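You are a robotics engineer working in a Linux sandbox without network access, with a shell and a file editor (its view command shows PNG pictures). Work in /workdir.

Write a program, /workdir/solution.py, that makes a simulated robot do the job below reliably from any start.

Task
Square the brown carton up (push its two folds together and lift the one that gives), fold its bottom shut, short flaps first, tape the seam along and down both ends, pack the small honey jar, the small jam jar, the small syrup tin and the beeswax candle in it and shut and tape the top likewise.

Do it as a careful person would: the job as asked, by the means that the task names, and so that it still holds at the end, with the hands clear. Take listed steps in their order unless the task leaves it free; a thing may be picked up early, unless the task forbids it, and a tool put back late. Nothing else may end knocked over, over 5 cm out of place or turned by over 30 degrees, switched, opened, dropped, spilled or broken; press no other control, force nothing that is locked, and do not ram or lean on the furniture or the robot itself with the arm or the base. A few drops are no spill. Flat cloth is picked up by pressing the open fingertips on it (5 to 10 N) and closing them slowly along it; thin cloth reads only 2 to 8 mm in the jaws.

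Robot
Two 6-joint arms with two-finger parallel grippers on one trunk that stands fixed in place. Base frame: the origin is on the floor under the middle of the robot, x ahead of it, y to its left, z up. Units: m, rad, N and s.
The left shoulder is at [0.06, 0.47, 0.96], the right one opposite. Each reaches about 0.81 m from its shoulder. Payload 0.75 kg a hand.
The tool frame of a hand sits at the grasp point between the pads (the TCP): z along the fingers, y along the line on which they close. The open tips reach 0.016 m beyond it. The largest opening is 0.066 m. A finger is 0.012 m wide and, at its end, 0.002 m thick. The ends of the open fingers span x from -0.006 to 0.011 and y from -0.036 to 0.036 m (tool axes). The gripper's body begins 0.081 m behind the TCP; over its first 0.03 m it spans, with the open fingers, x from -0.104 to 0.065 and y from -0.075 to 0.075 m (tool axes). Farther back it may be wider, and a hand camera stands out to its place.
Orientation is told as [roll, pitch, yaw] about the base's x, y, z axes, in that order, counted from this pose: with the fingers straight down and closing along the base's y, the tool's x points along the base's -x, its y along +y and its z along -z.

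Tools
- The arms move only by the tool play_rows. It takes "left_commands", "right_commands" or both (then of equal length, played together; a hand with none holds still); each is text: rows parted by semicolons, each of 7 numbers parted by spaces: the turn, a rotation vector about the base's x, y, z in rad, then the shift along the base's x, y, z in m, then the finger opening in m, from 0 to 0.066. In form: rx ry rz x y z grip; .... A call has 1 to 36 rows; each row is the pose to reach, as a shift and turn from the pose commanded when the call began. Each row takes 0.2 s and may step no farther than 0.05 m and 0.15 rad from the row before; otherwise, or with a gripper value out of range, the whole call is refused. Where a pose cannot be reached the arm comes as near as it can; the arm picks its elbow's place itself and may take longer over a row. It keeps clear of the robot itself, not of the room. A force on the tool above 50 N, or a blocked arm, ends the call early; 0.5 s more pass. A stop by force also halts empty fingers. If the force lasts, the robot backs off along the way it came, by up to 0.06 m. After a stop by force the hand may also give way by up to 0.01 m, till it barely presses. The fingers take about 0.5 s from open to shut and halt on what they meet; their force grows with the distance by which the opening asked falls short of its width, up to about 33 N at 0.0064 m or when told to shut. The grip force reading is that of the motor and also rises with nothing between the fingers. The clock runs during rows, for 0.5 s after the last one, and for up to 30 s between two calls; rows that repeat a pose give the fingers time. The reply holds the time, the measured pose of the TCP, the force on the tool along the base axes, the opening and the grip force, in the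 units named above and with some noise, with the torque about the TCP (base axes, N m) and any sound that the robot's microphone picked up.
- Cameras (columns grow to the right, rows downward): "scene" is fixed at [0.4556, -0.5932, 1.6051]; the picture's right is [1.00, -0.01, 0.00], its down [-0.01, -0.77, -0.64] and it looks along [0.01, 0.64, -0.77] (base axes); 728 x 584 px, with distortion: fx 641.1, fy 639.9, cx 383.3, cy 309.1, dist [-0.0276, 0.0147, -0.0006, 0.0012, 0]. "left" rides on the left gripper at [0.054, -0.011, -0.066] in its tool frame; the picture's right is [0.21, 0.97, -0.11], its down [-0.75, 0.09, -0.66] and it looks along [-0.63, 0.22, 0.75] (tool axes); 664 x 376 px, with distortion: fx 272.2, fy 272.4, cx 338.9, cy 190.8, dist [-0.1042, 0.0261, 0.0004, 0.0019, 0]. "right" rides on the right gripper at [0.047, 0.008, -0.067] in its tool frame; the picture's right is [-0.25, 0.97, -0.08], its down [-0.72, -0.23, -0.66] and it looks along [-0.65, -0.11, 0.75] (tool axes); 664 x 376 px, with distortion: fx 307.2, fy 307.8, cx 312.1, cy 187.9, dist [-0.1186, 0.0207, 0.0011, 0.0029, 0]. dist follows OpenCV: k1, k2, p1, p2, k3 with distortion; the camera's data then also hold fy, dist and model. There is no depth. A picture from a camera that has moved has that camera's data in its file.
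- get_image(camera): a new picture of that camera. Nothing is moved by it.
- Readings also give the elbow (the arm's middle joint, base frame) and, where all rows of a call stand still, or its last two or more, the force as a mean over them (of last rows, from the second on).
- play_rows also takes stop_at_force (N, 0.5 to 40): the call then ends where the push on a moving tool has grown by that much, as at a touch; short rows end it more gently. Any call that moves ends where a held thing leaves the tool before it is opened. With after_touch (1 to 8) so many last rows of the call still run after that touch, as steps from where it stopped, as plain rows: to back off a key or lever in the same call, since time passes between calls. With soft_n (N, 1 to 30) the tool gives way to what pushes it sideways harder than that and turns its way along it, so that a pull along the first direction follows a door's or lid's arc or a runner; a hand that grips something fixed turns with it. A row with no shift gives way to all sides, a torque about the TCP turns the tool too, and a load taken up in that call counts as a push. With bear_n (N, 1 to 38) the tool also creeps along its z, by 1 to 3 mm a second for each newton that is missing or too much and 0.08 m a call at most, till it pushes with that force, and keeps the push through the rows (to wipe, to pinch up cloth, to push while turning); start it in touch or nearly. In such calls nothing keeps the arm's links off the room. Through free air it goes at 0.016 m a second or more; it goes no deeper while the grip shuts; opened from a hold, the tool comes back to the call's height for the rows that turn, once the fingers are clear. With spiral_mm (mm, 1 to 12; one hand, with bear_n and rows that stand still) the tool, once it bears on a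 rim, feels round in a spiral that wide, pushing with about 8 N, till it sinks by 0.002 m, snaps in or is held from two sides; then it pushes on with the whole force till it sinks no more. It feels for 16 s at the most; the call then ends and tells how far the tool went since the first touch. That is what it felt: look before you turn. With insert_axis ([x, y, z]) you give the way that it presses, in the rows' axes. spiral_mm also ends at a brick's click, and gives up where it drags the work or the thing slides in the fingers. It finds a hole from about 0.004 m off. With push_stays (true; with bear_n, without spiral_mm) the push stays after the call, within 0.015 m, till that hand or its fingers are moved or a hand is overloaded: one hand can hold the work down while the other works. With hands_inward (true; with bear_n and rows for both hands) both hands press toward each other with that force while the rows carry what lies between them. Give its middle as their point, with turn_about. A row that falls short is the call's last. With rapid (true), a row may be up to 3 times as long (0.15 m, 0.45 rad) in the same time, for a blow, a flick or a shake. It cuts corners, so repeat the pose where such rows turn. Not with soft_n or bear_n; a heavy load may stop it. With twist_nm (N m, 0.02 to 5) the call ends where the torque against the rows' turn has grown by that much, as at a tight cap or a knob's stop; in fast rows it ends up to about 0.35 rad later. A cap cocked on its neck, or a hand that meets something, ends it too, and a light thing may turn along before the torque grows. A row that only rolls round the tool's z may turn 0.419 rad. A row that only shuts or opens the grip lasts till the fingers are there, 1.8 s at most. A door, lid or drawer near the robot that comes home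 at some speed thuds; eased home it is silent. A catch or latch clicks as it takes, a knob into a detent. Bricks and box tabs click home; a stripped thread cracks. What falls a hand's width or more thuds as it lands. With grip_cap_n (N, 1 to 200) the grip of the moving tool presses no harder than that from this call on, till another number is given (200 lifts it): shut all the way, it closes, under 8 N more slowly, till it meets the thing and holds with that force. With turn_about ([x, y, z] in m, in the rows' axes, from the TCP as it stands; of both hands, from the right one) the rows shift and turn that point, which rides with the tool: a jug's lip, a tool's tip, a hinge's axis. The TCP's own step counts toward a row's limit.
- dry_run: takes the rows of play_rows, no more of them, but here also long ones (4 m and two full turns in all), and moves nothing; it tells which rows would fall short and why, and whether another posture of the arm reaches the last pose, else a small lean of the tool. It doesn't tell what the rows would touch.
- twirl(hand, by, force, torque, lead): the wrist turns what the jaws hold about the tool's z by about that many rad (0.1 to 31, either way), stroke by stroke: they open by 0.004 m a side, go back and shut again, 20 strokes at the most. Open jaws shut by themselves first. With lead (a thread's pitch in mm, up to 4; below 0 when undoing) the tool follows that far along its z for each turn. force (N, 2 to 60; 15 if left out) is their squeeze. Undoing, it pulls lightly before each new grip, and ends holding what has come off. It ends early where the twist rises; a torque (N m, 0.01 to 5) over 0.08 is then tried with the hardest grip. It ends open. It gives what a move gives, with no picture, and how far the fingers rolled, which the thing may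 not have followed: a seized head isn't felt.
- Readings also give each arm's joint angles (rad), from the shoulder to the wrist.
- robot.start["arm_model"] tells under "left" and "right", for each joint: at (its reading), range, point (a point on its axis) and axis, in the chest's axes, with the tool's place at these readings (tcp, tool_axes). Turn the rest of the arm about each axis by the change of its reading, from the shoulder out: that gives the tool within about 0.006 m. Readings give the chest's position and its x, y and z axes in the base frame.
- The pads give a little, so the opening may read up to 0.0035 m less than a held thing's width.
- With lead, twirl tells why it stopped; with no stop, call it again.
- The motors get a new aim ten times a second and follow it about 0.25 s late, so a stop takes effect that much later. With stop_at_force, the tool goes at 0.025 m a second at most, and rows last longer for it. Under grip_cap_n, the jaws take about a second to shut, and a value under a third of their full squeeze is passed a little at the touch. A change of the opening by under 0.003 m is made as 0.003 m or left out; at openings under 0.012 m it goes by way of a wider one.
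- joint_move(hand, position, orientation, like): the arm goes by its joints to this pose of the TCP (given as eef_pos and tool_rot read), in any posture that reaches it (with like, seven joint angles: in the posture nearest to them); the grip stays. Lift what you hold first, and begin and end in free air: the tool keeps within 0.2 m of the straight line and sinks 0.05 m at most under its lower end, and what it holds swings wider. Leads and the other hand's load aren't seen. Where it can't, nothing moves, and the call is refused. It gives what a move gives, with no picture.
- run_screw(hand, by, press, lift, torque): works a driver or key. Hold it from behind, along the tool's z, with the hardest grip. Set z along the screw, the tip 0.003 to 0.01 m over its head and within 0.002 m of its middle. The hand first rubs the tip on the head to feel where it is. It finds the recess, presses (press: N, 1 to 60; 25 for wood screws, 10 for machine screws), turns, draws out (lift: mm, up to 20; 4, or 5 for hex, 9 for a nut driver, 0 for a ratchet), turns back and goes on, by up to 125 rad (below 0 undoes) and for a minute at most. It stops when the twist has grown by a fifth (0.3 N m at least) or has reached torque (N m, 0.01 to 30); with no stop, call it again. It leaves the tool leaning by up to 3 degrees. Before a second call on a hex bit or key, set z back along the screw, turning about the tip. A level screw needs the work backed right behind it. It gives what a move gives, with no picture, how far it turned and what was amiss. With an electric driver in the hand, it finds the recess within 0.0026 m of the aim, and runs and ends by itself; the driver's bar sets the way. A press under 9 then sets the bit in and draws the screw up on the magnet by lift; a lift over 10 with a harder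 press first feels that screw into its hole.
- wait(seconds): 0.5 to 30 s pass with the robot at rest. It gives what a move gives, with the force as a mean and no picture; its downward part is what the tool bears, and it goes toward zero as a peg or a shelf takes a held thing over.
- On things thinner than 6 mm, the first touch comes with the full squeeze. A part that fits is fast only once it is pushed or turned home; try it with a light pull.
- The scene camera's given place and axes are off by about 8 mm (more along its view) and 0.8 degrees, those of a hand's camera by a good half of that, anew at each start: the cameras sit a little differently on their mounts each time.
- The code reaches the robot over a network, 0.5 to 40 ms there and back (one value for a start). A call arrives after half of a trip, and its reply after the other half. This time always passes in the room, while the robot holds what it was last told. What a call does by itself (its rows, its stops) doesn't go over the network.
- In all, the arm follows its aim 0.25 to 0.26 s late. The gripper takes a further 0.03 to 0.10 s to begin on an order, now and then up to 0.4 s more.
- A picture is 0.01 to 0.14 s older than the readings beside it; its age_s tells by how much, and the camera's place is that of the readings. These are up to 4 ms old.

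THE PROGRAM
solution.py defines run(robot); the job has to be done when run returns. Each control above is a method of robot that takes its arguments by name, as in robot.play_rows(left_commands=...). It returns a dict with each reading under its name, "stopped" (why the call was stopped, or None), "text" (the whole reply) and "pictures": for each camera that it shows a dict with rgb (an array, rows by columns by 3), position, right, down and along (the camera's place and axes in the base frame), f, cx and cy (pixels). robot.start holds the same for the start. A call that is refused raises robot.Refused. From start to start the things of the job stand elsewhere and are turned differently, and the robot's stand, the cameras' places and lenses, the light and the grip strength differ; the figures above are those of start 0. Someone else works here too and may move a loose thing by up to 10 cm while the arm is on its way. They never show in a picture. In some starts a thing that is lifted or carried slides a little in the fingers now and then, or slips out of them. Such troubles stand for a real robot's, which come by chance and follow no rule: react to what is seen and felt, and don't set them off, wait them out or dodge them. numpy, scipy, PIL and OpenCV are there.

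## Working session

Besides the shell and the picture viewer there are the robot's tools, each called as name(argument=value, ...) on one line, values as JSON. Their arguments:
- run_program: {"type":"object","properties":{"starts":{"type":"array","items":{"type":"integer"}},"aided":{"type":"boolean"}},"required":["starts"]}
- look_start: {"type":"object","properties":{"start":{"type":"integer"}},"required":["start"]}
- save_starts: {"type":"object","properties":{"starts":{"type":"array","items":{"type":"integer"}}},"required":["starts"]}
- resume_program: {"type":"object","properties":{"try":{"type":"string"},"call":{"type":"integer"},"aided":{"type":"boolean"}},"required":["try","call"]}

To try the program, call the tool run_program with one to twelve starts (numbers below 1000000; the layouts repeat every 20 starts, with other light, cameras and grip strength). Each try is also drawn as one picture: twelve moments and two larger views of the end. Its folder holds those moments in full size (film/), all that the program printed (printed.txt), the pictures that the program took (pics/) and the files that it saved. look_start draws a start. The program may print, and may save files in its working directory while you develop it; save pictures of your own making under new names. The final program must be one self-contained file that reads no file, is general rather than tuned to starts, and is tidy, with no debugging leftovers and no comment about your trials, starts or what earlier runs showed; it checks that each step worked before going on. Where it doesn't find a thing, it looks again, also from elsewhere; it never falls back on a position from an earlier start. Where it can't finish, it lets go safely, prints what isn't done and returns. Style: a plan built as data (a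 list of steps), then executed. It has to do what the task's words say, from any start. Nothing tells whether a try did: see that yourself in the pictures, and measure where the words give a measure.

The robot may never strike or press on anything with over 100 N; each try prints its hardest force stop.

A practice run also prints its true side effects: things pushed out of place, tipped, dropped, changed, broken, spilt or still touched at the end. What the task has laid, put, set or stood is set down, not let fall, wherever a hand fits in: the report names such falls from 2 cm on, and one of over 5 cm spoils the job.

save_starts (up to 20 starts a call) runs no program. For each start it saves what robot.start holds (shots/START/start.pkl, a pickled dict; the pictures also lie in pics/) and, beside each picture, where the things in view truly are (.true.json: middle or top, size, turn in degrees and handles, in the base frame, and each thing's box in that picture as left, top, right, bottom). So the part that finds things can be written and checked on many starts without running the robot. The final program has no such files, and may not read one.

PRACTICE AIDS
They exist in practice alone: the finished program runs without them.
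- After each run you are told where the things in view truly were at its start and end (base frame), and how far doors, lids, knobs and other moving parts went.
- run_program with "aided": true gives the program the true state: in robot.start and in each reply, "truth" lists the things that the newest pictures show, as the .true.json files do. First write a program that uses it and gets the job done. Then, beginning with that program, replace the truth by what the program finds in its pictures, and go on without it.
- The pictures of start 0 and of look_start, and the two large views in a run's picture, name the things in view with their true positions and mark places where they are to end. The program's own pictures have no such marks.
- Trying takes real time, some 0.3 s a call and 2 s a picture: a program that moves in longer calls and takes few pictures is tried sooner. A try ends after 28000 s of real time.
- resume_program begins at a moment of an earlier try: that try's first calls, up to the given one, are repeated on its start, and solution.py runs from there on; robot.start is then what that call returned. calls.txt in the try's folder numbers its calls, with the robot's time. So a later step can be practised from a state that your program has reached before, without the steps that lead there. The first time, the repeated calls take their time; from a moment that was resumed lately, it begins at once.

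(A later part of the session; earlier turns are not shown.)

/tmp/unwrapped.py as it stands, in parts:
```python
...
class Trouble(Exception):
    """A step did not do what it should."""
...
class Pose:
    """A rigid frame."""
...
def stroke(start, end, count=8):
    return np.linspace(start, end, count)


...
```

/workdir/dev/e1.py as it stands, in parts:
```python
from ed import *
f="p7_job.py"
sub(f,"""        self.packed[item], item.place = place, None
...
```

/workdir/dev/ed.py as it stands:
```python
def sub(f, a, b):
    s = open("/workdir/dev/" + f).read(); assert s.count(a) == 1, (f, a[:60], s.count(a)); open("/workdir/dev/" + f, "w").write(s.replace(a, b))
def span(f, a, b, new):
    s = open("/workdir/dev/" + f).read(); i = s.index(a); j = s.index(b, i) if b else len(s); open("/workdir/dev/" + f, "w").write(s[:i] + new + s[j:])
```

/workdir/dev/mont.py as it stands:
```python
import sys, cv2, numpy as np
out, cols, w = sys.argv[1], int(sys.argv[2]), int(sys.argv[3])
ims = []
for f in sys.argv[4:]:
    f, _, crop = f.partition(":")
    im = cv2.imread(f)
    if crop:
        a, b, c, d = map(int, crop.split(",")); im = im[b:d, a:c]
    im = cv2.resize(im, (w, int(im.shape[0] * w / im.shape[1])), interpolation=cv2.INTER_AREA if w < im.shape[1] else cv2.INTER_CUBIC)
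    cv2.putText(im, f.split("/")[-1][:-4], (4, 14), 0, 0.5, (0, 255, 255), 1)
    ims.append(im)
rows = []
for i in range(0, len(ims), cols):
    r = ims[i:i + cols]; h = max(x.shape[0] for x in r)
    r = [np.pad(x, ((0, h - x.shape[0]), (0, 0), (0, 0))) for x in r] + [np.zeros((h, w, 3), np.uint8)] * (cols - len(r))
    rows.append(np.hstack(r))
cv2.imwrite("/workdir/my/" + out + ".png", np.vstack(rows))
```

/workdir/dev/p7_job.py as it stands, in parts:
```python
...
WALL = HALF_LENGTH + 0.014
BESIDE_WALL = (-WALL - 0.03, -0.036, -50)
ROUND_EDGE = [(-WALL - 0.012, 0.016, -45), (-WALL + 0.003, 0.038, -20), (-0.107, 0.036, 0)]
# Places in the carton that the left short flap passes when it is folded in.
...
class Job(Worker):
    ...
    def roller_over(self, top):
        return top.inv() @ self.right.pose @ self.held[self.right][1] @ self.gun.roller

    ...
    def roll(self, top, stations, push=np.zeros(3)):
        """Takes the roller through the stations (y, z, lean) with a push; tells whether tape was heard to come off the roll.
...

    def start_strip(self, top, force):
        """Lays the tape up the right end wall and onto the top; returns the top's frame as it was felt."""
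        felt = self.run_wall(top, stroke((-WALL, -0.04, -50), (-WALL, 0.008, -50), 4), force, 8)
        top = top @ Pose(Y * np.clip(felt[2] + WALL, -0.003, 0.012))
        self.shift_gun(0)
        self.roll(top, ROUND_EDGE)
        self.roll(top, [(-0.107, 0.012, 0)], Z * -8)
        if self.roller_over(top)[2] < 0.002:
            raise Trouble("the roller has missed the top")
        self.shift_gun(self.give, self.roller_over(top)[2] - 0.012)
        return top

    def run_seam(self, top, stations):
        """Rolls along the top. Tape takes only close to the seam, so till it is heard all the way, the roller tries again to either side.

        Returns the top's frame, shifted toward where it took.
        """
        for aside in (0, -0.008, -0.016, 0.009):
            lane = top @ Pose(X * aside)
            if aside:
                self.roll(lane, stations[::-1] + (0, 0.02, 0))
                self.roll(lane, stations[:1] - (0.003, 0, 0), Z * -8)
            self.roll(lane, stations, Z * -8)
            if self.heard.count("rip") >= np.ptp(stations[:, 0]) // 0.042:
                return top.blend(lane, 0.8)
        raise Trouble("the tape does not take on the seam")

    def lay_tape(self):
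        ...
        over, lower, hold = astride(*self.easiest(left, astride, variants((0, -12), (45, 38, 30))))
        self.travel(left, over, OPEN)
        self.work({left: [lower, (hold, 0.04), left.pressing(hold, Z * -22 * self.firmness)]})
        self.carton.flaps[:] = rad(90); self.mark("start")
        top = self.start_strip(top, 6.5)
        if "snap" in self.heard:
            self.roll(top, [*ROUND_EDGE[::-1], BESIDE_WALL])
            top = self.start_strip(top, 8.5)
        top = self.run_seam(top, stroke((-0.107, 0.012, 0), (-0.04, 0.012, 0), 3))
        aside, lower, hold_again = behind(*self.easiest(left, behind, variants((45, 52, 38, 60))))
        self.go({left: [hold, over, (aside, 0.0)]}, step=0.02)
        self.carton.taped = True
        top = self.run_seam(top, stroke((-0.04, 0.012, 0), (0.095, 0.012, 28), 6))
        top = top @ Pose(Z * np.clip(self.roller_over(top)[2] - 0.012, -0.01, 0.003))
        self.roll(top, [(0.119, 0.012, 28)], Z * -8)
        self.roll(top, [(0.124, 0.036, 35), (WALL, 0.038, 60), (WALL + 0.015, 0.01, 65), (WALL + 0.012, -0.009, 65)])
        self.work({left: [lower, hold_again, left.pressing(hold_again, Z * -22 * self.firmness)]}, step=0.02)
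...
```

resume_program(try="138_start963", call=187, aided=true)

```text
start 963: the program ran to its end; ended at 384 s after 3 calls; force stops 0; side effects: gift carton left is still touched; gift tape gun is still touched; picture: runs/139_start963/film.png
truly, at the start (base frame, m): brown carton middle [0.443, 0.155, 0.739], turned -91.0 degrees; small honey jar middle [0.548, -0.183, 0.772], turned 129.0 degrees; brown carton inside top [0.398, 0.155, 0.826], turned -91.0 degrees; small jam jar middle [0.333, 0.387, 0.769], turned -74.0 degrees; small syrup tin middle [0.559, 0.342, 0.773], turned 150.0 degrees; beeswax candle middle [0.485, -0.194, 0.767], turned 71.0 degrees; brown carton back bottom flap middle [0.346, -0.014, 0.749], turned to 0.0 degrees (shut 90.0, open 0.0); brown carton right bottom flap middle [0.35, -0.049, 0.742], turned to -0.0 degrees (shut 90.0, open 0.0); brown carton back wall middle [0.44, -0.015, 0.749], turned to 178.0 degrees (shut 90.0, open 0.0); brown carton right wall middle [0.44, -0.051, 0.742], turned to 2.0 degrees (shut 90.0, open 0.0); brown carton back top flap middle [0.534, -0.017, 0.749], turned to 0.0 degrees (shut 90.0, open 0.0); brown carton right top flap middle [0.53, -0.052, 0.742], turned to -0.0 degrees (shut 90.0, open 0.0); brown carton front bottom flap middle [0.349, 0.156, 0.739], turned to 0.0 degrees (shut 90.0, open 0.0); brown carton left bottom flap middle [0.354, 0.191, 0.746], turned to 0.0 degrees (shut 90.0, open 0.0); brown carton left wall middle [0.443, 0.19, 0.746], turned to 2.0 degrees (shut 90.0, open 0.0); brown carton front top flap middle [0.537, 0.153, 0.739], turned to 0.0 degrees (shut 90.0, open 0.0)
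truly, at the end (base frame, m): brown carton middle [0.282, 0.079, 0.899], turned 0.0 degrees; small honey jar middle [0.572, -0.422, 0.772], turned 129.0 degrees; brown carton inside top [0.268, 0.166, 0.942], turned 0.0 degrees; small syrup tin middle [0.56, 0.342, 0.773], turned 150.0 degrees; beeswax candle middle [0.48, -0.466, 0.767], turned 71.0 degrees; red tape gun middle [0.358, 0.034, 1.073], turned 16.0 degrees; brown carton right wall middle [0.398, 0.167, 0.936], turned to 89.4 degrees (shut 90.0, open 0.0); brown carton right top flap middle [0.425, 0.168, 0.851], turned to 0.2 degrees (shut 90.0, open 0.0); brown carton front bottom flap middle [0.266, 0.122, 0.948], turned to 90.0 degrees (shut 90.0, open 0.0); brown carton front top flap middle [0.31, 0.081, 0.809], turned to 0.2 degrees (shut 90.0, open 0.0); brown carton back bottom flap middle [0.267, 0.209, 0.949], turned to 90.0 degrees (shut 90.0, open 0.0); brown carton left wall middle [0.166, 0.166, 0.863], turned to 89.4 degrees (shut 90.0, open 0.0); carton leaflet middle [0.781, 0.127, 0.87], turned -77.0 degrees; brown carton left top flap middle [0.194, 0.167, 0.778], turned to 1.2 degrees (shut 90.0, open 0.0)
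truly, parts that move: brown carton back bottom flap turns from 90 (shut) to 0 (open) degrees: 0 at the start, -1.8 to 90.3 on the way, 90 at the end; brown carton right bottom flap turns from 90 (shut) to 0 (open) degrees: -0 at the start, -0 to 102.2 on the way, 89.7 at the end; brown carton back wall turns from 90 (shut) to 0 (open) degrees: 178 at the start, 81.9 to 178 on the way, 90.6 at the end; brown carton right wall turns from 90 (shut) to 0 (open) degrees: 2 at the start, 2 to 98.1 on the way, 89.4 at the end; brown carton back top flap turns from 90 (shut) to 0 (open) degrees: 0 at the start, -0.9 to 1.7 on the way, 0.6 at the end; brown carton right top flap turns from 90 (shut) to 0 (open) degrees: -0 at the start, -0 to 0.2 on the way, 0.2 at the end; brown carton front bottom flap turns from 90 (shut) to 0 (open) degrees: 0 at the start, -1.5 to 90.3 on the way, 90 at the end; brown carton left bottom flap turns from 90 (shut) to 0 (open) degrees: 0 at the start, 0 to 148.9 on the way, 89.7 at the end
 [3.7, -11.4, -2.5] 0.0216 31.4 [0.2977, 0.0548, 1.135] [0.4725, 0.0797, 0.9932]
```

resume_program(try="138_start963", call=186, aided=true)

```text
start 963: the program ran to its end; ended at 377 s after 3 calls; force stops 0; side effects: gift tape gun is still touched; picture: runs/140_start963/film.png
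truly, at the start (base frame, m): brown carton middle [0.443, 0.155, 0.739], turned -91.0 degrees; small honey jar middle [0.548, -0.183, 0.772], turned 129.0 degrees; brown carton inside top [0.398, 0.155, 0.826], turned -91.0 degrees; small jam jar middle [0.333, 0.387, 0.769], turned -74.0 degrees; small syrup tin middle [0.559, 0.342, 0.773], turned 150.0 degrees; beeswax candle middle [0.485, -0.194, 0.767], turned 71.0 degrees; brown carton back bottom flap middle [0.346, -0.014, 0.749], turned to 0.0 degrees (shut 90.0, open 0.0); brown carton right bottom flap middle [0.35, -0.049, 0.742], turned to -0.0 degrees (shut 90.0, open 0.0); brown carton back wall middle [0.44, -0.015, 0.749], turned to 178.0 degrees (shut 90.0, open 0.0); brown carton right wall middle [0.44, -0.051, 0.742], turned to 2.0 degrees (shut 90.0, open 0.0); brown carton back top flap middle [0.534, -0.017, 0.749], turned to 0.0 degrees (shut 90.0, open 0.0); brown carton right top flap middle [0.53, -0.052, 0.742], turned to -0.0 degrees (shut 90.0, open 0.0); brown carton front bottom flap middle [0.349, 0.156, 0.739], turned to 0.0 degrees (shut 90.0, open 0.0); brown carton left bottom flap middle [0.354, 0.191, 0.746], turned to 0.0 degrees (shut 90.0, open 0.0); brown carton left wall middle [0.443, 0.19, 0.746], turned to 2.0 degrees (shut 90.0, open 0.0); brown carton front top flap middle [0.537, 0.153, 0.739], turned to 0.0 degrees (shut 90.0, open 0.0)
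truly, at the end (base frame, m): brown carton middle [0.257, -0.035, 0.874], turned -47.0 degrees; small honey jar middle [0.572, -0.422, 0.772], turned 129.0 degrees; brown carton inside top [0.32, 0.023, 0.919], turned -47.0 degrees; small jam jar middle [0.333, 0.387, 0.769], turned -74.0 degrees; beeswax candle middle [0.48, -0.466, 0.767], turned 71.0 degrees; red tape gun middle [0.473, -0.145, 1.055], turned 8.0 degrees; brown carton back bottom flap middle [0.354, 0.052, 0.925], turned to 90.0 degrees (shut 90.0, open 0.0); brown carton back wall middle [0.385, 0.081, 0.874], turned to 90.6 degrees (shut 90.0, open 0.0); brown carton right bottom flap middle [0.375, -0.035, 0.921], turned to 89.7 degrees (shut 90.0, open 0.0); brown carton right wall middle [0.404, -0.067, 0.874], turned to 89.4 degrees (shut 90.0, open 0.0); brown carton front bottom flap middle [0.288, -0.006, 0.925], turned to 90.0 degrees (shut 90.0, open 0.0); brown carton right top flap middle [0.404, -0.067, 0.784], turned to 0.2 degrees (shut 90.0, open 0.0); brown carton front top flap middle [0.257, -0.035, 0.78], turned to 0.2 degrees (shut 90.0, open 0.0); carton leaflet middle [0.781, 0.127, 0.87], turned -77.0 degrees
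truly, parts that move: brown carton back bottom flap turns from 90 (shut) to 0 (open) degrees: 0 at the start, -1.8 to 90.3 on the way, 90 at the end; brown carton right bottom flap turns from 90 (shut) to 0 (open) degrees: -0 at the start, -0 to 102.2 on the way, 89.7 at the end; brown carton back wall turns from 90 (shut) to 0 (open) degrees: 178 at the start, 81.9 to 178 on the way, 90.6 at the end; brown carton right wall turns from 90 (shut) to 0 (open) degrees: 2 at the start, 2 to 98.1 on the way, 89.4 at the end; brown carton back top flap turns from 90 (shut) to 0 (open) degrees: 0 at the start, -0.9 to 1.7 on the way, 0.6 at the end; brown carton right top flap turns from 90 (shut) to 0 (open) degrees: -0 at the start, -0 to 0.2 on the way, 0.2 at the end; brown carton front bottom flap turns from 90 (shut) to 0 (open) degrees: 0 at the start, -1.5 to 90.3 on the way, 90 at the end; brown carton left bottom flap turns from 90 (shut) to 0 (open) degrees: 0 at the start, 0 to 148.9 on the way, 89.7 at the end
 [8.0, 6.1, -4.7] 0.0216 31.0 [0.4535, -0.1123, 1.1232] [0.4724, 0.08, 0.9926]
```

```bash
cd /workdir/dev; ls ../runs/140_start963/pics/*.png | tail -3; P=($(ls ../runs/140_start963/pics/*.png | tail -3)); python3 mont.py a 2 600 ../runs/138_start963/film/07_370s.png:200,60,520,380 ${P[0]}:150,80,560,490 ${P[1]} ${P[2]}
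```

```text
../runs/140_start963/pics/219_scene.png
../runs/140_start963/pics/220_left.png
../runs/140_start963/pics/221_right.png
```

View /workdir/my/a.png

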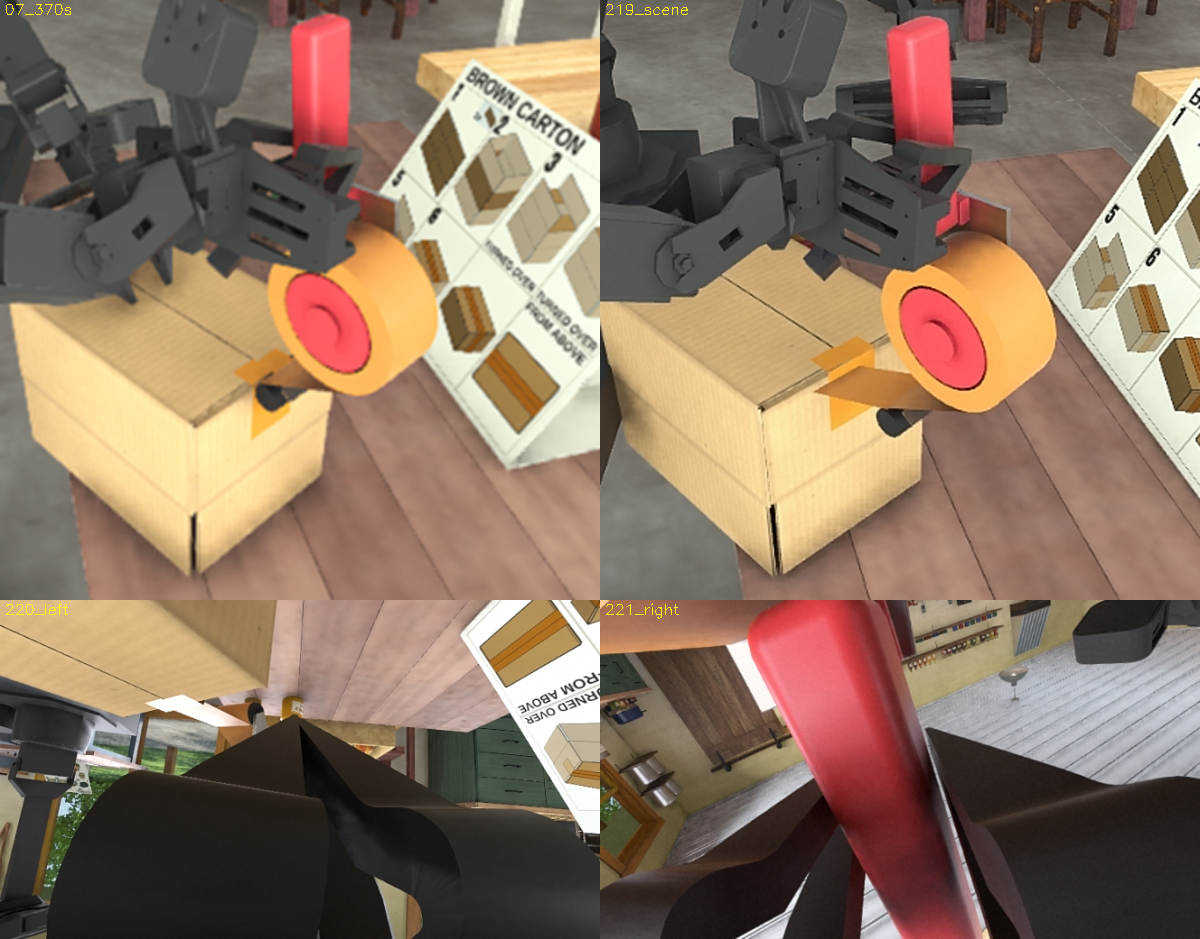

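resume_program(try="138_start963", call=181, aided=true)

```text
start 963: the program ran to its end; ended at 360 s after 3 calls; force stops 0; side effects: gift carton back bottom is still touched; gift carton front bottom is still touched; gift tape gun is still touched; picture: runs/141_start963/film.png
truly, at the start (base frame, m): brown carton middle [0.443, 0.155, 0.739], turned -91.0 degrees; small honey jar middle [0.548, -0.183, 0.772], turned 129.0 degrees; brown carton inside top [0.398, 0.155, 0.826], turned -91.0 degrees; small jam jar middle [0.333, 0.387, 0.769], turned -74.0 degrees; small syrup tin middle [0.559, 0.342, 0.773], turned 150.0 degrees; beeswax candle middle [0.485, -0.194, 0.767], turned 71.0 degrees; brown carton back bottom flap middle [0.346, -0.014, 0.749], turned to 0.0 degrees (shut 90.0, open 0.0); brown carton right bottom flap middle [0.35, -0.049, 0.742], turned to -0.0 degrees (shut 90.0, open 0.0); brown carton back wall middle [0.44, -0.015, 0.749], turned to 178.0 degrees (shut 90.0, open 0.0); brown carton right wall middle [0.44, -0.051, 0.742], turned to 2.0 degrees (shut 90.0, open 0.0); brown carton back top flap middle [0.534, -0.017, 0.749], turned to 0.0 degrees (shut 90.0, open 0.0); brown carton right top flap middle [0.53, -0.052, 0.742], turned to -0.0 degrees (shut 90.0, open 0.0); brown carton front bottom flap middle [0.349, 0.156, 0.739], turned to 0.0 degrees (shut 90.0, open 0.0); brown carton left bottom flap middle [0.354, 0.191, 0.746], turned to 0.0 degrees (shut 90.0, open 0.0); brown carton left wall middle [0.443, 0.19, 0.746], turned to 2.0 degrees (shut 90.0, open 0.0); brown carton front top flap middle [0.537, 0.153, 0.739], turned to 0.0 degrees (shut 90.0, open 0.0)
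truly, at the end (base frame, m): brown carton middle [0.34, -0.127, 0.874], turned -47.0 degrees; brown carton inside top [0.403, -0.067, 0.919], turned -47.0 degrees; small syrup tin middle [0.56, 0.342, 0.773], turned 150.0 degrees; brown carton left bottom flap middle [0.349, -0.012, 0.92], turned to 90.5 degrees (shut 90.0, open 0.0); brown carton front bottom flap middle [0.371, -0.097, 0.924], turned to 90.3 degrees (shut 90.0, open 0.0); brown carton back bottom flap middle [0.437, -0.04, 0.924], turned to 90.3 degrees (shut 90.0, open 0.0); red tape gun middle [0.521, -0.19, 1.081], turned 28.0 degrees; brown carton right bottom flap middle [0.459, -0.125, 0.921], turned to 90.1 degrees (shut 90.0, open 0.0); brown carton back wall middle [0.469, -0.011, 0.874], turned to 91.5 degrees (shut 90.0, open 0.0); brown carton right wall middle [0.488, -0.157, 0.874], turned to 88.5 degrees (shut 90.0, open 0.0); brown carton front top flap middle [0.34, -0.127, 0.78], turned to 0.0 degrees (shut 90.0, open 0.0); brown carton right top flap middle [0.488, -0.157, 0.784], turned to 0.2 degrees (shut 90.0, open 0.0); carton leaflet middle [0.781, 0.127, 0.87], turned -77.0 degrees
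truly, parts that move: brown carton back bottom flap turns from 90 (shut) to 0 (open) degrees: 0 at the start, -1.8 to 90.3 on the way, 90.3 at the end; brown carton right bottom flap turns from 90 (shut) to 0 (open) degrees: -0 at the start, -0 to 102.2 on the way, 90.1 at the end; brown carton back wall turns from 90 (shut) to 0 (open) degrees: 178 at the start, 81.9 to 178 on the way, 91.5 at the end; brown carton right wall turns from 90 (shut) to 0 (open) degrees: 2 at the start, 2 to 98.1 on the way, 88.5 at the end; brown carton back top flap turns from 90 (shut) to 0 (open) degrees: 0 at the start, -0.9 to 1.7 on the way, 0.8 at the end; brown carton right top flap turns from 90 (shut) to 0 (open) degrees: -0 at the start, -0 to 0.2 on the way, 0.2 at the end; brown carton front bottom flap turns from 90 (shut) to 0 (open) degrees: 0 at the start, -1.5 to 90.3 on the way, 90.3 at the end; brown carton left bottom flap turns from 90 (shut) to 0 (open) degrees: 0 at the start, 0 to 148.9 on the way, 90.5 at the end
 [4.8, 1.6, 16.1] 0.022 26.8 [0.5035, -0.1585, 1.1432] [0.3922, -0.0402, 0.9411]
```

```bash
cd /workdir/dev; cat ../solution.py | head -5; ls -d ../runs/14*; D=$(ls -d ../runs/14*_start963 | tail -1); P=($(ls $D/pics/*.png | tail -3)); python3 mont.py a 2 600 ${P[0]}:150,80,560,490 ${P[1]}
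```

```text
def run(robot):
    s = robot.start
    print(s["text"][-400:] if "heard" in s["text"] else "", s["right_contact_force"], s["right_grip_width"], s["right_gripper_force"], s["right_eef_pos"], s["left_eef_pos"])
    for c in ("scene", "left", "right"): robot.get_image(camera=c)
../runs/140_start963
../runs/141_start963
```

View /workdir/my/a.png

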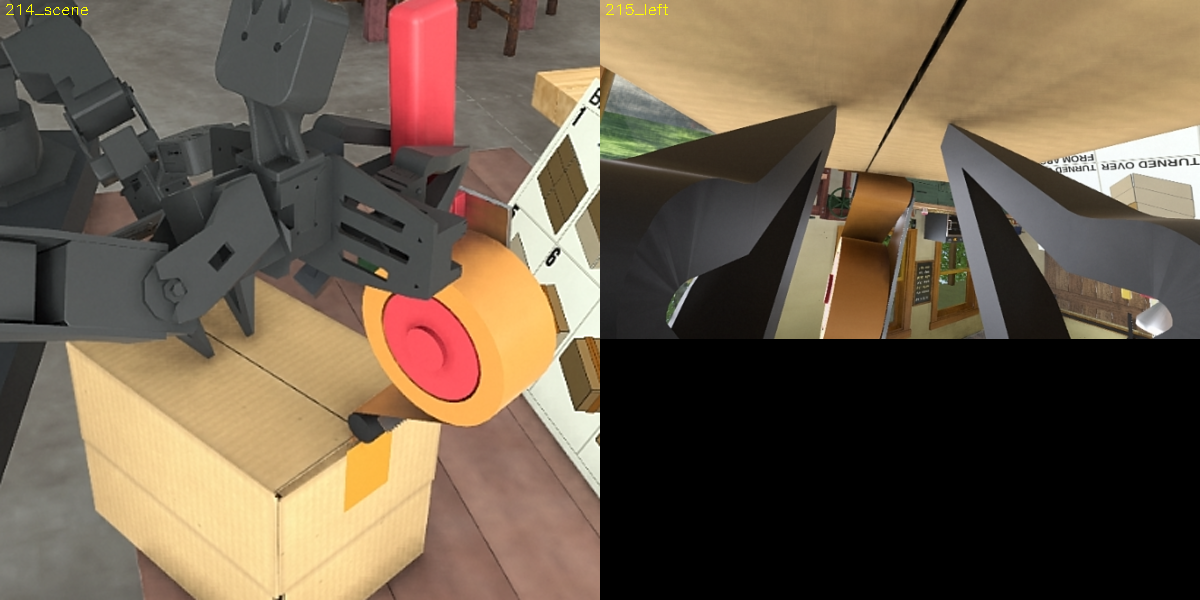

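```bash
cd /workdir/dev; cat > /tmp/land.py <<'EOF'
import re, glob, numpy as np
rows=[]; tr=[]; re2=[]
for f in sorted(glob.glob("/workdir/runs/1[0-3]*_start*/notes.txt")):
    if int(f.split("/")[3][:3])<103: continue
    L=[l for l in open(f) if l.startswith("roll")]
    P=[[int(x) for x in re.findall(r"-?\d+", l)] for l in L]
    for i in range(2,len(P)-1):
        p,q,n=P[i],P[i-1],P[i+1]
        if -125<p[1]<-90 and -125<q[1]<-90 and q[2]>p[2]+5:
            first = P[i-2][1]<-115
            (rows if first else re2).append((f.split("/")[3],p[:6],q[:6],n[:6]))
            if "true" in L[i] and first: tr.append(p[:3]+p[6:9]+n[:3]+n[6:9])
print(len(rows),len(re2),len(tr))
A=np.array([r[1]+r[2]+r[3] for r in rows])
for k,nm in ((1,"y"),(2,"z"),(5,"Fz"),(8,"z over"),(11,"Fz over"),(14,"z next")): print(nm,np.percentile(A[:,k],[0,2,10,50,90,98,100]).round())
T=np.array(tr)
for k,nm in ((3,"true x"),(4,"true y"),(5,"true z"),(10,"true y next")): print(nm,np.percentile(T[:,k],[0,2,10,25,50,75,90,98,100]).round())
print(sorted(T[:,4]))
print("low:",[(r[0],r[1]) for r in rows if r[1][2]<7])
for r in re2: print(r)
EOF
python3 /tmp/land.py | cut -c1-600 | sed 's/np.int64//g'
```

```text
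181 41 77
y [-117. -110. -109. -107. -106. -105. -101.]
z [ 9. 11. 12. 14. 17. 20. 35.]
Fz [-10.   8.   9.  11.  13.  14.  15.]
z over [32. 33. 34. 36. 37. 39. 52.]
Fz over [-14. -13. -11.  -6.  -4.  -4.  -3.]
z next [-32.  11.  11.  12.  12.  13.  37.]
true x [-8. -7. -4.  0.  3.  5.  8. 13. 20.]
true y [-121. -117. -114. -111. -110. -108. -107. -105. -102.]
true z [10. 10. 11. 11. 11. 12. 12. 14. 31.]
true y next [-166. -106.  -50.  -48.  -45.  -44.  -43.  -41.  -38.]
[(-121), (-118), (-116), (-116), (-115), (-115), (-115), (-114), (-114), (-114), (-114), (-114), (-113), (-113), (-112), (-112), (-112), (-112), (-111), (-111), (-111), (-111), (-111), (-111), (-111), (-111), (-111), (-110), (-110), (-110), (-110), (-110), (-110), (-110), (-110), (-110), (-110), np.int6
low: []
('103_start314', [6, -106, 12, 0, 1, 9], [9, -105, 36, 11, -5, -8], [4, -42, 12, 8, -3, 0])
('103_start412', [4, -108, 14, 4, -3, 10], [7, -105, 35, 13, -5, -5], [3, -44, 11, 9, -3, 4])
('104_start515', [5, -109, 12, 2, -3, 11], [8, -105, 38, 12, -5, -5], [3, -43, 12, 9, -2, 2])
('104_start516', [5, -106, 12, 1, -1, 10], [7, -105, 36, 11, -4, -8], [3, -43, 12, 8, -3, 1])
('106_start600', [6, -107, 14, 3, -1, 12], [7, -106, 35, 11, -5, -4], [1, -43, 12, 9, -2, 3])
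('107_start615', [3, -107, 11, 1, -3, 10], [8, -106, 36, 11, -5, -8], [3, -43, 12, 8, -4, 0])
('107_start702', [4, -107, 11, 1, -2, 10], [8, -106, 36, 1, -1, -12], [6, -42, 12, -7, -3, 6])
('107_start709', [4, -107, 13, 1, 1, 12], [9, -106, 38, 0, -2, -12], [6, -42, 12, -6, -4, 5])
('107_start717', [4, -107, 13, 2, -1, 11], [7, -107, 37, 11, -4, -8], [2, -44, 12, 6, -2, 1])
('108_start702', [3, -108, 11, 0, -1, 9], [7, -106, 36, 1, -1, -13], [5, -42, 12, -6, -4, 6])
('115_start819', [5, -109, 13, 2, -1, 10], [7, -104, 36, 12, -5, -4], [3, -45, 12, 9, -4, 4])
('118_start834', [4, -106, 13, 1, -1, 10], [7, -105, 36, 11, -4, -7], [3, -42, 12, 9, -2, 1])
('119_start826', [7, -104, 20, 3, -2, 13], [9, -105, 36, 10, -3, -8], [1, -42, 12, 8, -3, 2])
('119_start832', [4, -106, 13, 4, -3, 10], [7, -106, 35, 12, -5, -6], [2, -45, 12, 9, -3, 4])
('119_start843', [6, -110, 14, 5, -1, 12], [8, -104, 36, 12, -4, -5], [2, -44, 11, 9, -2, 6])
('119_start843', [6, -110, 15, 3, -2, 11], [9, -105, 36, 12, -3, -5], [4, -44, 11, 7, -2, 2])
('119_start843', [5, -110, 13, 1, -1, 11], [7, -104, 36, 12, -4, -5], [2, -44, 11, 8, -2, 3])
('119_start843', [5, -109, 15, 3, -2, 11], [7, -106, 35, 11, -4, -4], [1, -45, 11, 8, -2, 2])
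('119_start848', [5, -108, 14, 3, -2, 9], [7, -106, 36, 11, -4, -5], [2, -43, 11, 8, -2, 6])
('119_start851', [4, -107, 11, 3, 1, 10], [7, -106, 37, -1, -1, -13], [5, -43, 11, -7, -4, 6])
('122_start843', [20, -108, 12, 4, -1, 10], [22, -105, 34, -11, 0, -6], [17, -44, 11, 9, -2, 3])
('122_start843', [16, -109, 12, 3, -1, 10], [19, -106, 33, -9, 3, -5], [13, -43, 11, 10, -3, 2])
('122_start843', [13, -110, 11, 1, -1, 8], [16, -106, 34, -9, 3, -4], [9, -44, 10, 10, -2, 2])
('122_start843', [9, -110, 11, 1, -1, 9], [13, -105, 34, -10, 3, -4], [6, -42, 11, 9, -2, 3])
('122_start843', [6, -111, 11, 2, 0, 9], [9, -106, 34, -10, 2, -6], [3, -44, 10, 10, -2, 2])
('122_start843', [-1, -109, 10, 3, -1, 10], [2, -104, 34, -9, 3, -6], [-5, -44, 10, 8, -2, 2])
('122_start843', [-13, -110, 10, 2, 0, 9], [-9, -106, 33, -9, 3, -6], [-15, -44, 10, 8, -2, 5])
('122_start843', [-18, -110, 10, 2, 0, 10], [-14, -106, 33, -9, 4, -4], [-20, -44, 10, 9, -4, 3])
('122_start843', [-22, -108, 10, 2, -1, 7], [-19, -106, 33, -8, 3, -5], [-25, -43, 9, 9, -2, 2])
('122_start843', [-26, -110, 10, 5, -2, 9], [-21, -105, 34, -9, 4, -5], [-28, -45, 9, 8, -2, 2])
('123_start832', [6, -105, 12, 1, -1, 9], [6, -105, 35, 13, -6, -5], [2, -44, 12, 8, -4, 2])
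('123_start832', [5, -105, 14, 1, 0, 10], [7, -106, 34, 11, -5, -9], [4, -43, 12, 10, -3, 1])
('123_start843', [4, -113, 12, 2, -1, 9], [9, -105, 36, -10, 4, -5], [3, -44, 11, 8, -2, 2])
('123_start843', [4, -111, 11, 3, 0, 10], [9, -106, 35, -9, 3, -3], [2, -43, 11, 8, -2, 1])
('123_start851', [4, -110, 12, 3, -1, 10], [9, -106, 35, -10, 4, -4], [5, -43, 11, -8, -3, 6])
('123_start851', [4, -110, 12, 3, 0, 10], [9, -106, 35, -8, 2, -5], [5, -42, 11, -7, -3, 6])
('125_start864', [4, -105, 12, 2, -1, 10], [8, -105, 36, 11, -3, -7], [1, -42, 11, 9, -3, 1])
('125_start896', [5, -106, 14, 2, 1, 10], [7, -104, 36, 11, -4, -5], [3, -43, 12, 7, -2, 1])
('132_start944', [5, -108, 15, 3, -1, 11], [7, -105, 37, 12, -3, -5], [2, -44, 11, 9, -3, 3])
('132_start947', [4, -107, 12, 1, -1, 11], [7, -104, 37, 12, -2, -6], [3, -45, 13, 7, -2, 3])
('132_start947', [4, -105, 12, 1, -1, 10], [6, -107, 35, 10, -5, -6], [3, -42, 13, 7, -2, 2])
```

```bash
cd /workdir/dev; grep -c "def land" p7_job.py; PYTHONPATH=. python3 - <<'EOF'
from ed import sub
sub("p7_job.py", "(-WALL + 0.003, 0.038, -20), (-0.107, 0.036, 0)]", "(-WALL + 0.003, 0.038, -20), (-0.105, 0.036, 0)]\nSEAM_START = vec(-0.105, 0.012, 0)")
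sub("p7_job.py", '''    def start_strip(self, top, force):''', '''    def land(self, top, station):
        """Presses the roller on the top, and farther in if it sinks past the edge; returns the top's frame, shifted likewise."""
        for _ in range(3):
            self.roll(top, [station], Z * -8)
            if self.roller_over(top)[2] > 0.004:
                return top
            top = top @ Pose(Y * 0.008)
            self.roll(top, station + vec((-0.016, 0.024, 0), (0, 0.024, 0)))
        raise Trouble("the roller has missed the top")

    def start_strip(self, top, force):''')
sub("p7_job.py", '''        self.roll(top, [(-0.107, 0.012, 0)], Z * -8)
        if self.roller_over(top)[2] < 0.002:
            raise Trouble("the roller has missed the top")
''', '''        top = self.land(top, SEAM_START)
''')
sub("p7_job.py", "self.roll(lane, stations[:1] - (0.003, 0, 0), Z * -8)", "lane = self.land(lane, stations[0])")
sub("p7_job.py", "stroke((-0.107, 0.012, 0), (-0.04, 0.012, 0), 3)", "stroke(SEAM_START, (-0.04, 0.012, 0), 3)")
EOF
grep -n "0\.107" p7_job.py
awk '$1>=40 && $1<=135 {printf "%s:%s%s ", $1, $2, substr($4,1,1)}' ../runs/138_start968/calls.txt; python3 mont.py a 3 420 ../runs/138_start968/film/0[1-6]_*.png
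```

```text
0
40:37.6g 41:41.4p 42:41.4g 43:46.1p 44:46.1g 45:48.7p 46:48.7g 47:50.6p 48:50.6g 49:55.6p 50:55.6g 51:57.9p 52:57.9g 53:60.1p 54:60.1g 55:62.6p 56:62.6g 57:66.4p 58:66.4g 59:92.9p 60:92.9g 61:93.0g 62:94.0p 63:94.7p 64:97.5p 65:98.8p 66:100.3p 67:101.2p 68:101.9p 69:103.1p 70:103.8p 71:104.7p 72:105.5j 73:106.2p 74:107.7p 75:108.4j 76:109.3p 77:111.0p 78:111.8p 79:112.5p 80:113.4p 81:114.2j 82:115.4p 83:116.7p 84:120.4p 85:121.2j 86:121.2g 87:122.7p 88:122.7g 89:124.2p 90:124.2g 91:125.8p 92:125.8g 93:127.9p 94:127.9g 95:129.5p 96:129.5g 97:131.0p 98:131.0g 99:132.6p 100:132.6g 101:134.7p 102:134.7g 103:140.8p 104:140.8g 105:140.8g 106:141.8p 107:145.0p 108:147.7p 109:150.2p 110:150.2g 111:150.2g 112:152.9p 113:152.9g 114:152.9g 115:153.9p 116:156.8p 117:157.5p 118:158.7p 119:159.6p 120:161.1p 121:163.2p 122:167.3p 123:167.3g 124:167.3g 125:168.3p 126:169.0p 127:171.6p 128:172.5p 129:174.8p 130:175.6p 131:175.6g 132:177.9p 133:178.7j 134:178.7g 135:180.3p 
```

View /workdir/my/a.png

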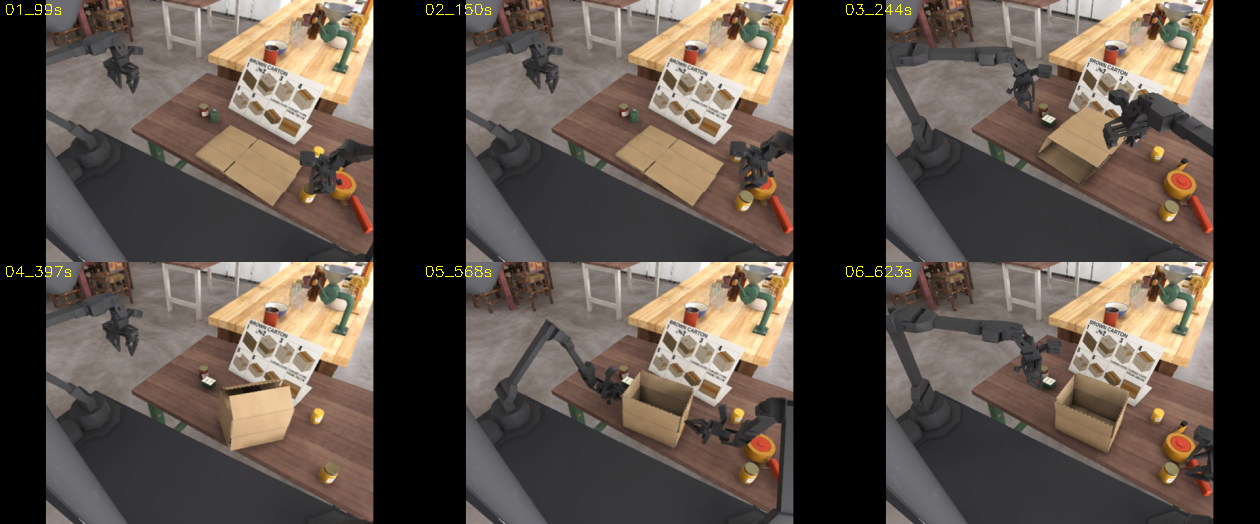

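```bash
cd /workdir/dev; sed -n '/def feel/,/def set_aside/p' p6_work.py | head -150; sed -n '/def set_aside/,/^$/p' p6_work.py
```

```text
    def set_aside(self, thing, wanted):
        for _ in range(3):
            arm, _, _, frame = self.pick(thing, lambda: self.parking(thing, wanted))
            self.set_down(arm, frame)
            if not thing.is_lying:
                break
```

```bash
cd /workdir/dev; grep -n "    def " p6_work.py | awk '{printf "%s %s ", $1, $3}'; echo; sed -n '/def put/,/def parking/p' p6_work.py | head -90; sed -n '/def travel/,/^    def /p' p6_work.py
```

```text
38: __init__(self, 49: other(self, 52: look(self, 56: obstacles(self, 61: take(self, 66: emptied(self): 70: way_to(self, 76: travel(self, 88: look_at(self, 101: survey(self): 132: find_flat(self, 144: find(self, 149: share_out(order): 161: find_again(self, 173: sweep(self, 189: easiest(self, 191: cost(choice): 204: in_the_way(self, 207: toll(self, 216: stance_cost(self, 227: grasps(self, 234: pick(self, 269: heave(self, 271: room(pose): 284: put(self, 300: release(self, 303: empty(self, 307: seek(self, 320: examine(self, 330: free_frames(self, 343: parking(self, 354: set_aside(self, 361: set_down(self, 
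    def put(self, arm, frame):
        """Lowers the held thing from above the frame till it stands."""
        thing, held, _ = self.held[arm]
        above = frame @ held.inv() + Z * 0.018
        self.go({arm: [above] * 2}, step=0.012)
        self.settle({arm: above}, 0.003, 1)
        self.go({arm: [arm.pressing(arm.goal + Z * -0.018, Z * -(thing.weight + 2))] * 2}, step=0.005)
        note("put", thing.name, ints(((arm.pose @ held).p - frame.p) * 1000))
        if (arm.pose @ held).p[2] > frame.p[2] + 0.025:
            raise Trouble(f"something is under the {thing.name}")
        if frame.R[2, 2] > 0.5:
            thing.posture, thing.postures = UPRIGHT, ()
        foot = arm.pose @ held @ thing.posture.inv()
        thing.place, thing.is_astray = np.r_[foot.p[:2], frame.p[2] - thing.posture.p[2], rad(heading(foot.R[:, 0]))], False
        self.empty(arm)

    def release(self, arm):
        self.go({arm: [(arm.pose, min(arm.width + 0.011, OPEN))] * 3 + [arm.pose + Z * 0.05]}, step=0.012)

    def empty(self, arm):
        del self.held[arm]
        arm.bulk, arm.load = arm.bulk[:0], (0.0, np.zeros(3))

    def seek(self, thing, arm, has_fallen=False):
        """Looks for a thing that has left its place, from more and more places."""
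        if has_fallen or thing.is_lying:
            thing.postures = thing.landings
        views = self.look("scene")
        places = sorted(HIGH_LOOKS, key=lambda place: norm(mirrored(arm, *place).p - thing.place[:3]))
        for count, place in enumerate(places):
            self.travel(arm, mirrored(arm, *place), OPEN)
            views += self.look(arm)
            if count and self.find_again(thing, views, 0.06 + 0.04 * count) and (not thing.postures or self.examine(thing, arm)):
                return
        raise Trouble(f"the {thing.name} is not to be seen")

    def examine(self, item, arm):
        """Looks down on a fallen item from several sides to learn its posture; tells whether it is there."""
        target, views = item.place[:3] + Z * 0.025, []
        for turn, pitch in ((0, 88), (45, 68), (0, 64), (-45, 68)):
            views += self.look_at(arm, target, 0.27, heading(target - arm.shoulder) + turn, pitch)
        if not self.find_again(item, views, 0.03):
            return False
        item.postures = [item.posture] * int(item.is_lying); note("examined", rep(item))
        return True

    def free_frames(self, thing, posture, wanted):
        """Frames for the thing on the table that leave the wanted balls free, the best first."""
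        groups, options = (self.obstacles(thing, self.table), [Balls(wanted[wanted[:, 2] - wanted[:, 3] < self.level + 0.1])]), []
        for turn in range(-180, 180, 30) if thing.is_lying else range(-90, 91, 30):
            turned = Pose(R=spin(Z, turn + deg(thing.place[3]))) @ posture
            points = self.spots[:, None] + turned @ thing.balls[:, :3]
            room, spare = (np.min([solid.distance(points.reshape(-1, 3)).reshape(points.shape[:2]) - thing.balls[:, 3] for solid in group], axis=(0, 2))
                           for group in groups)
            way = np.linalg.norm(self.spots - thing.place[:3], axis=1)
            costs = way + abs(turn) / 1000 + 5 * (0.04 - room).clip(0) + 3 * (0.04 - spare).clip(0)
            options += [(costs[i], turned + self.spots[i]) for i in np.flatnonzero((room > 0.015) & (spare > 0.022))]
        return [frame for _, frame in sorted(options, key=lambda option: option[0])]

    def parking(self, thing, wanted):
    def travel(self, arm, pose, opening=None):
        """Brings one hand to the pose through free air."""
        opening = arm.grip if opening is None else opening
        way = self.way_to(arm, pose, opening)
        if way is None:
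            raise Trouble(f"the {arm.name} hand finds no free way")
        path = [opening] * 2 * (opening < arm.grip) + [(arm.place(q), opening) for q in way]
        pace = 0.55 if arm in self.held else 1
        self.go({arm: path + path[-1:]}, by_joints=True, step=0.045 * pace, turn=0.14 * pace)
        if arm.adrift:
            self.swing(arm, pose, arm.q_sent)

    def look_at(self, arm, target, distance, azimuth, pitch):
```

```bash
cd /workdir/dev; sed -n '234,283p;361,365p' p6_work.py; ./mkd tape
```

```text
    def pick(self, thing, choose):
        """Takes the thing in the way that choose() gives as (arm, grip, width, ...), having looked at it once more."""
        for _ in range(6):
            choice = choose()
            arm, grip, width = choice[:3]
            opening, expected = opening_for(width), thing.frame @ grip
            vantages = [expected @ vantage for vantage in thing.vantages if ease(arm, expected @ vantage) > 0.04]
            self.travel(arm, max(vantages, key=lambda vantage: min((vantage @ EYE)[2] - self.level, 0.115)), opening)
            if not self.find_again(thing, self.look(arm, "scene"), 0.08):
                self.seek(thing, arm)
                continue
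            grip = min((grip for grip, _, _ in thing.grips()), key=lambda grip: norm((thing.frame @ grip).R - expected.R))
            pose = thing.frame @ grip
            if (norm(pose.p - expected.p) > 0.025
                    or self.stance_cost(arm, pose, opening, self.obstacles(thing, self.table)) == math.inf):
                continue
            self.travel(arm, backed(pose, 0.05))
            self.settle({arm: backed(pose, 0.05)}, 0.003, 1)
            self.go({arm: [backed(arm.goal, -0.05)] * 2 + [0.0] * 4}, step=0.015)
            if abs(arm.width - width + 0.001) < 0.007:
                break
            self.go({arm: [opening] * 3 + [backed(pose, 0.08)]}, step=0.015)
        else:
            raise Trouble(f"the fingers do not get hold of the {thing.name}")
        hand = thing.frame.inv() @ arm.pose
        askew = 0 if thing.is_round else (heading(hand.R[:, 1]) + 45) % 90 - 45
        closing = hand.R[:, 1]
        held = Pose(hand.p + closing * (closing @ (grip.p - hand.p)), spin(Z, -askew) @ hand.R).inv()
        self.held[arm], thing.place = (thing, held, width), None
        if not thing.home or (apart(thing.home, pose @ held) > 0.03 and not thing.is_astray):
            thing.home = pose @ held
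        arm.bulk, arm.load = carried(thing.balls, held), (thing.weight, TIP @ held @ thing.balls[:, :3].mean(axis=0))
        self.heave(arm)
        return choice

    def heave(self, arm):
        """Lifts the hand a little. Where the stretched arm proves too weak for that, it draws the thing in over the table."""
        def room(pose):
            return min(gap(arm_balls(arm, arm.joints(pose), arm.width), self.obstacles(self.table)), 0.008)

        pose, bearable = arm.pose, math.inf
        for _ in range(8):
            self.go({arm: [pose + Z * 0.03]})
            if arm.pose.p[2] < pose.p[2] + 0.018:
                bearable = max(arm.strain(arm.q) - 1, 8.3)
            if arm.strain(arm.q) < bearable:
                return
            inward = unit((arm.shoulder - pose.p) * (1, 1, 0)) * 0.02
            pose = max((pose + spin(Z, turn) @ inward for turn in (0, 30, -30, 60, -60, 90, -90)), key=room)

    def set_down(self, arm, frame):
        self.travel(arm, frame @ self.held[arm][1].inv() + Z * 0.025)
        self.put(arm, frame)
        self.release(arm)
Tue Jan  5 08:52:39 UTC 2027
```

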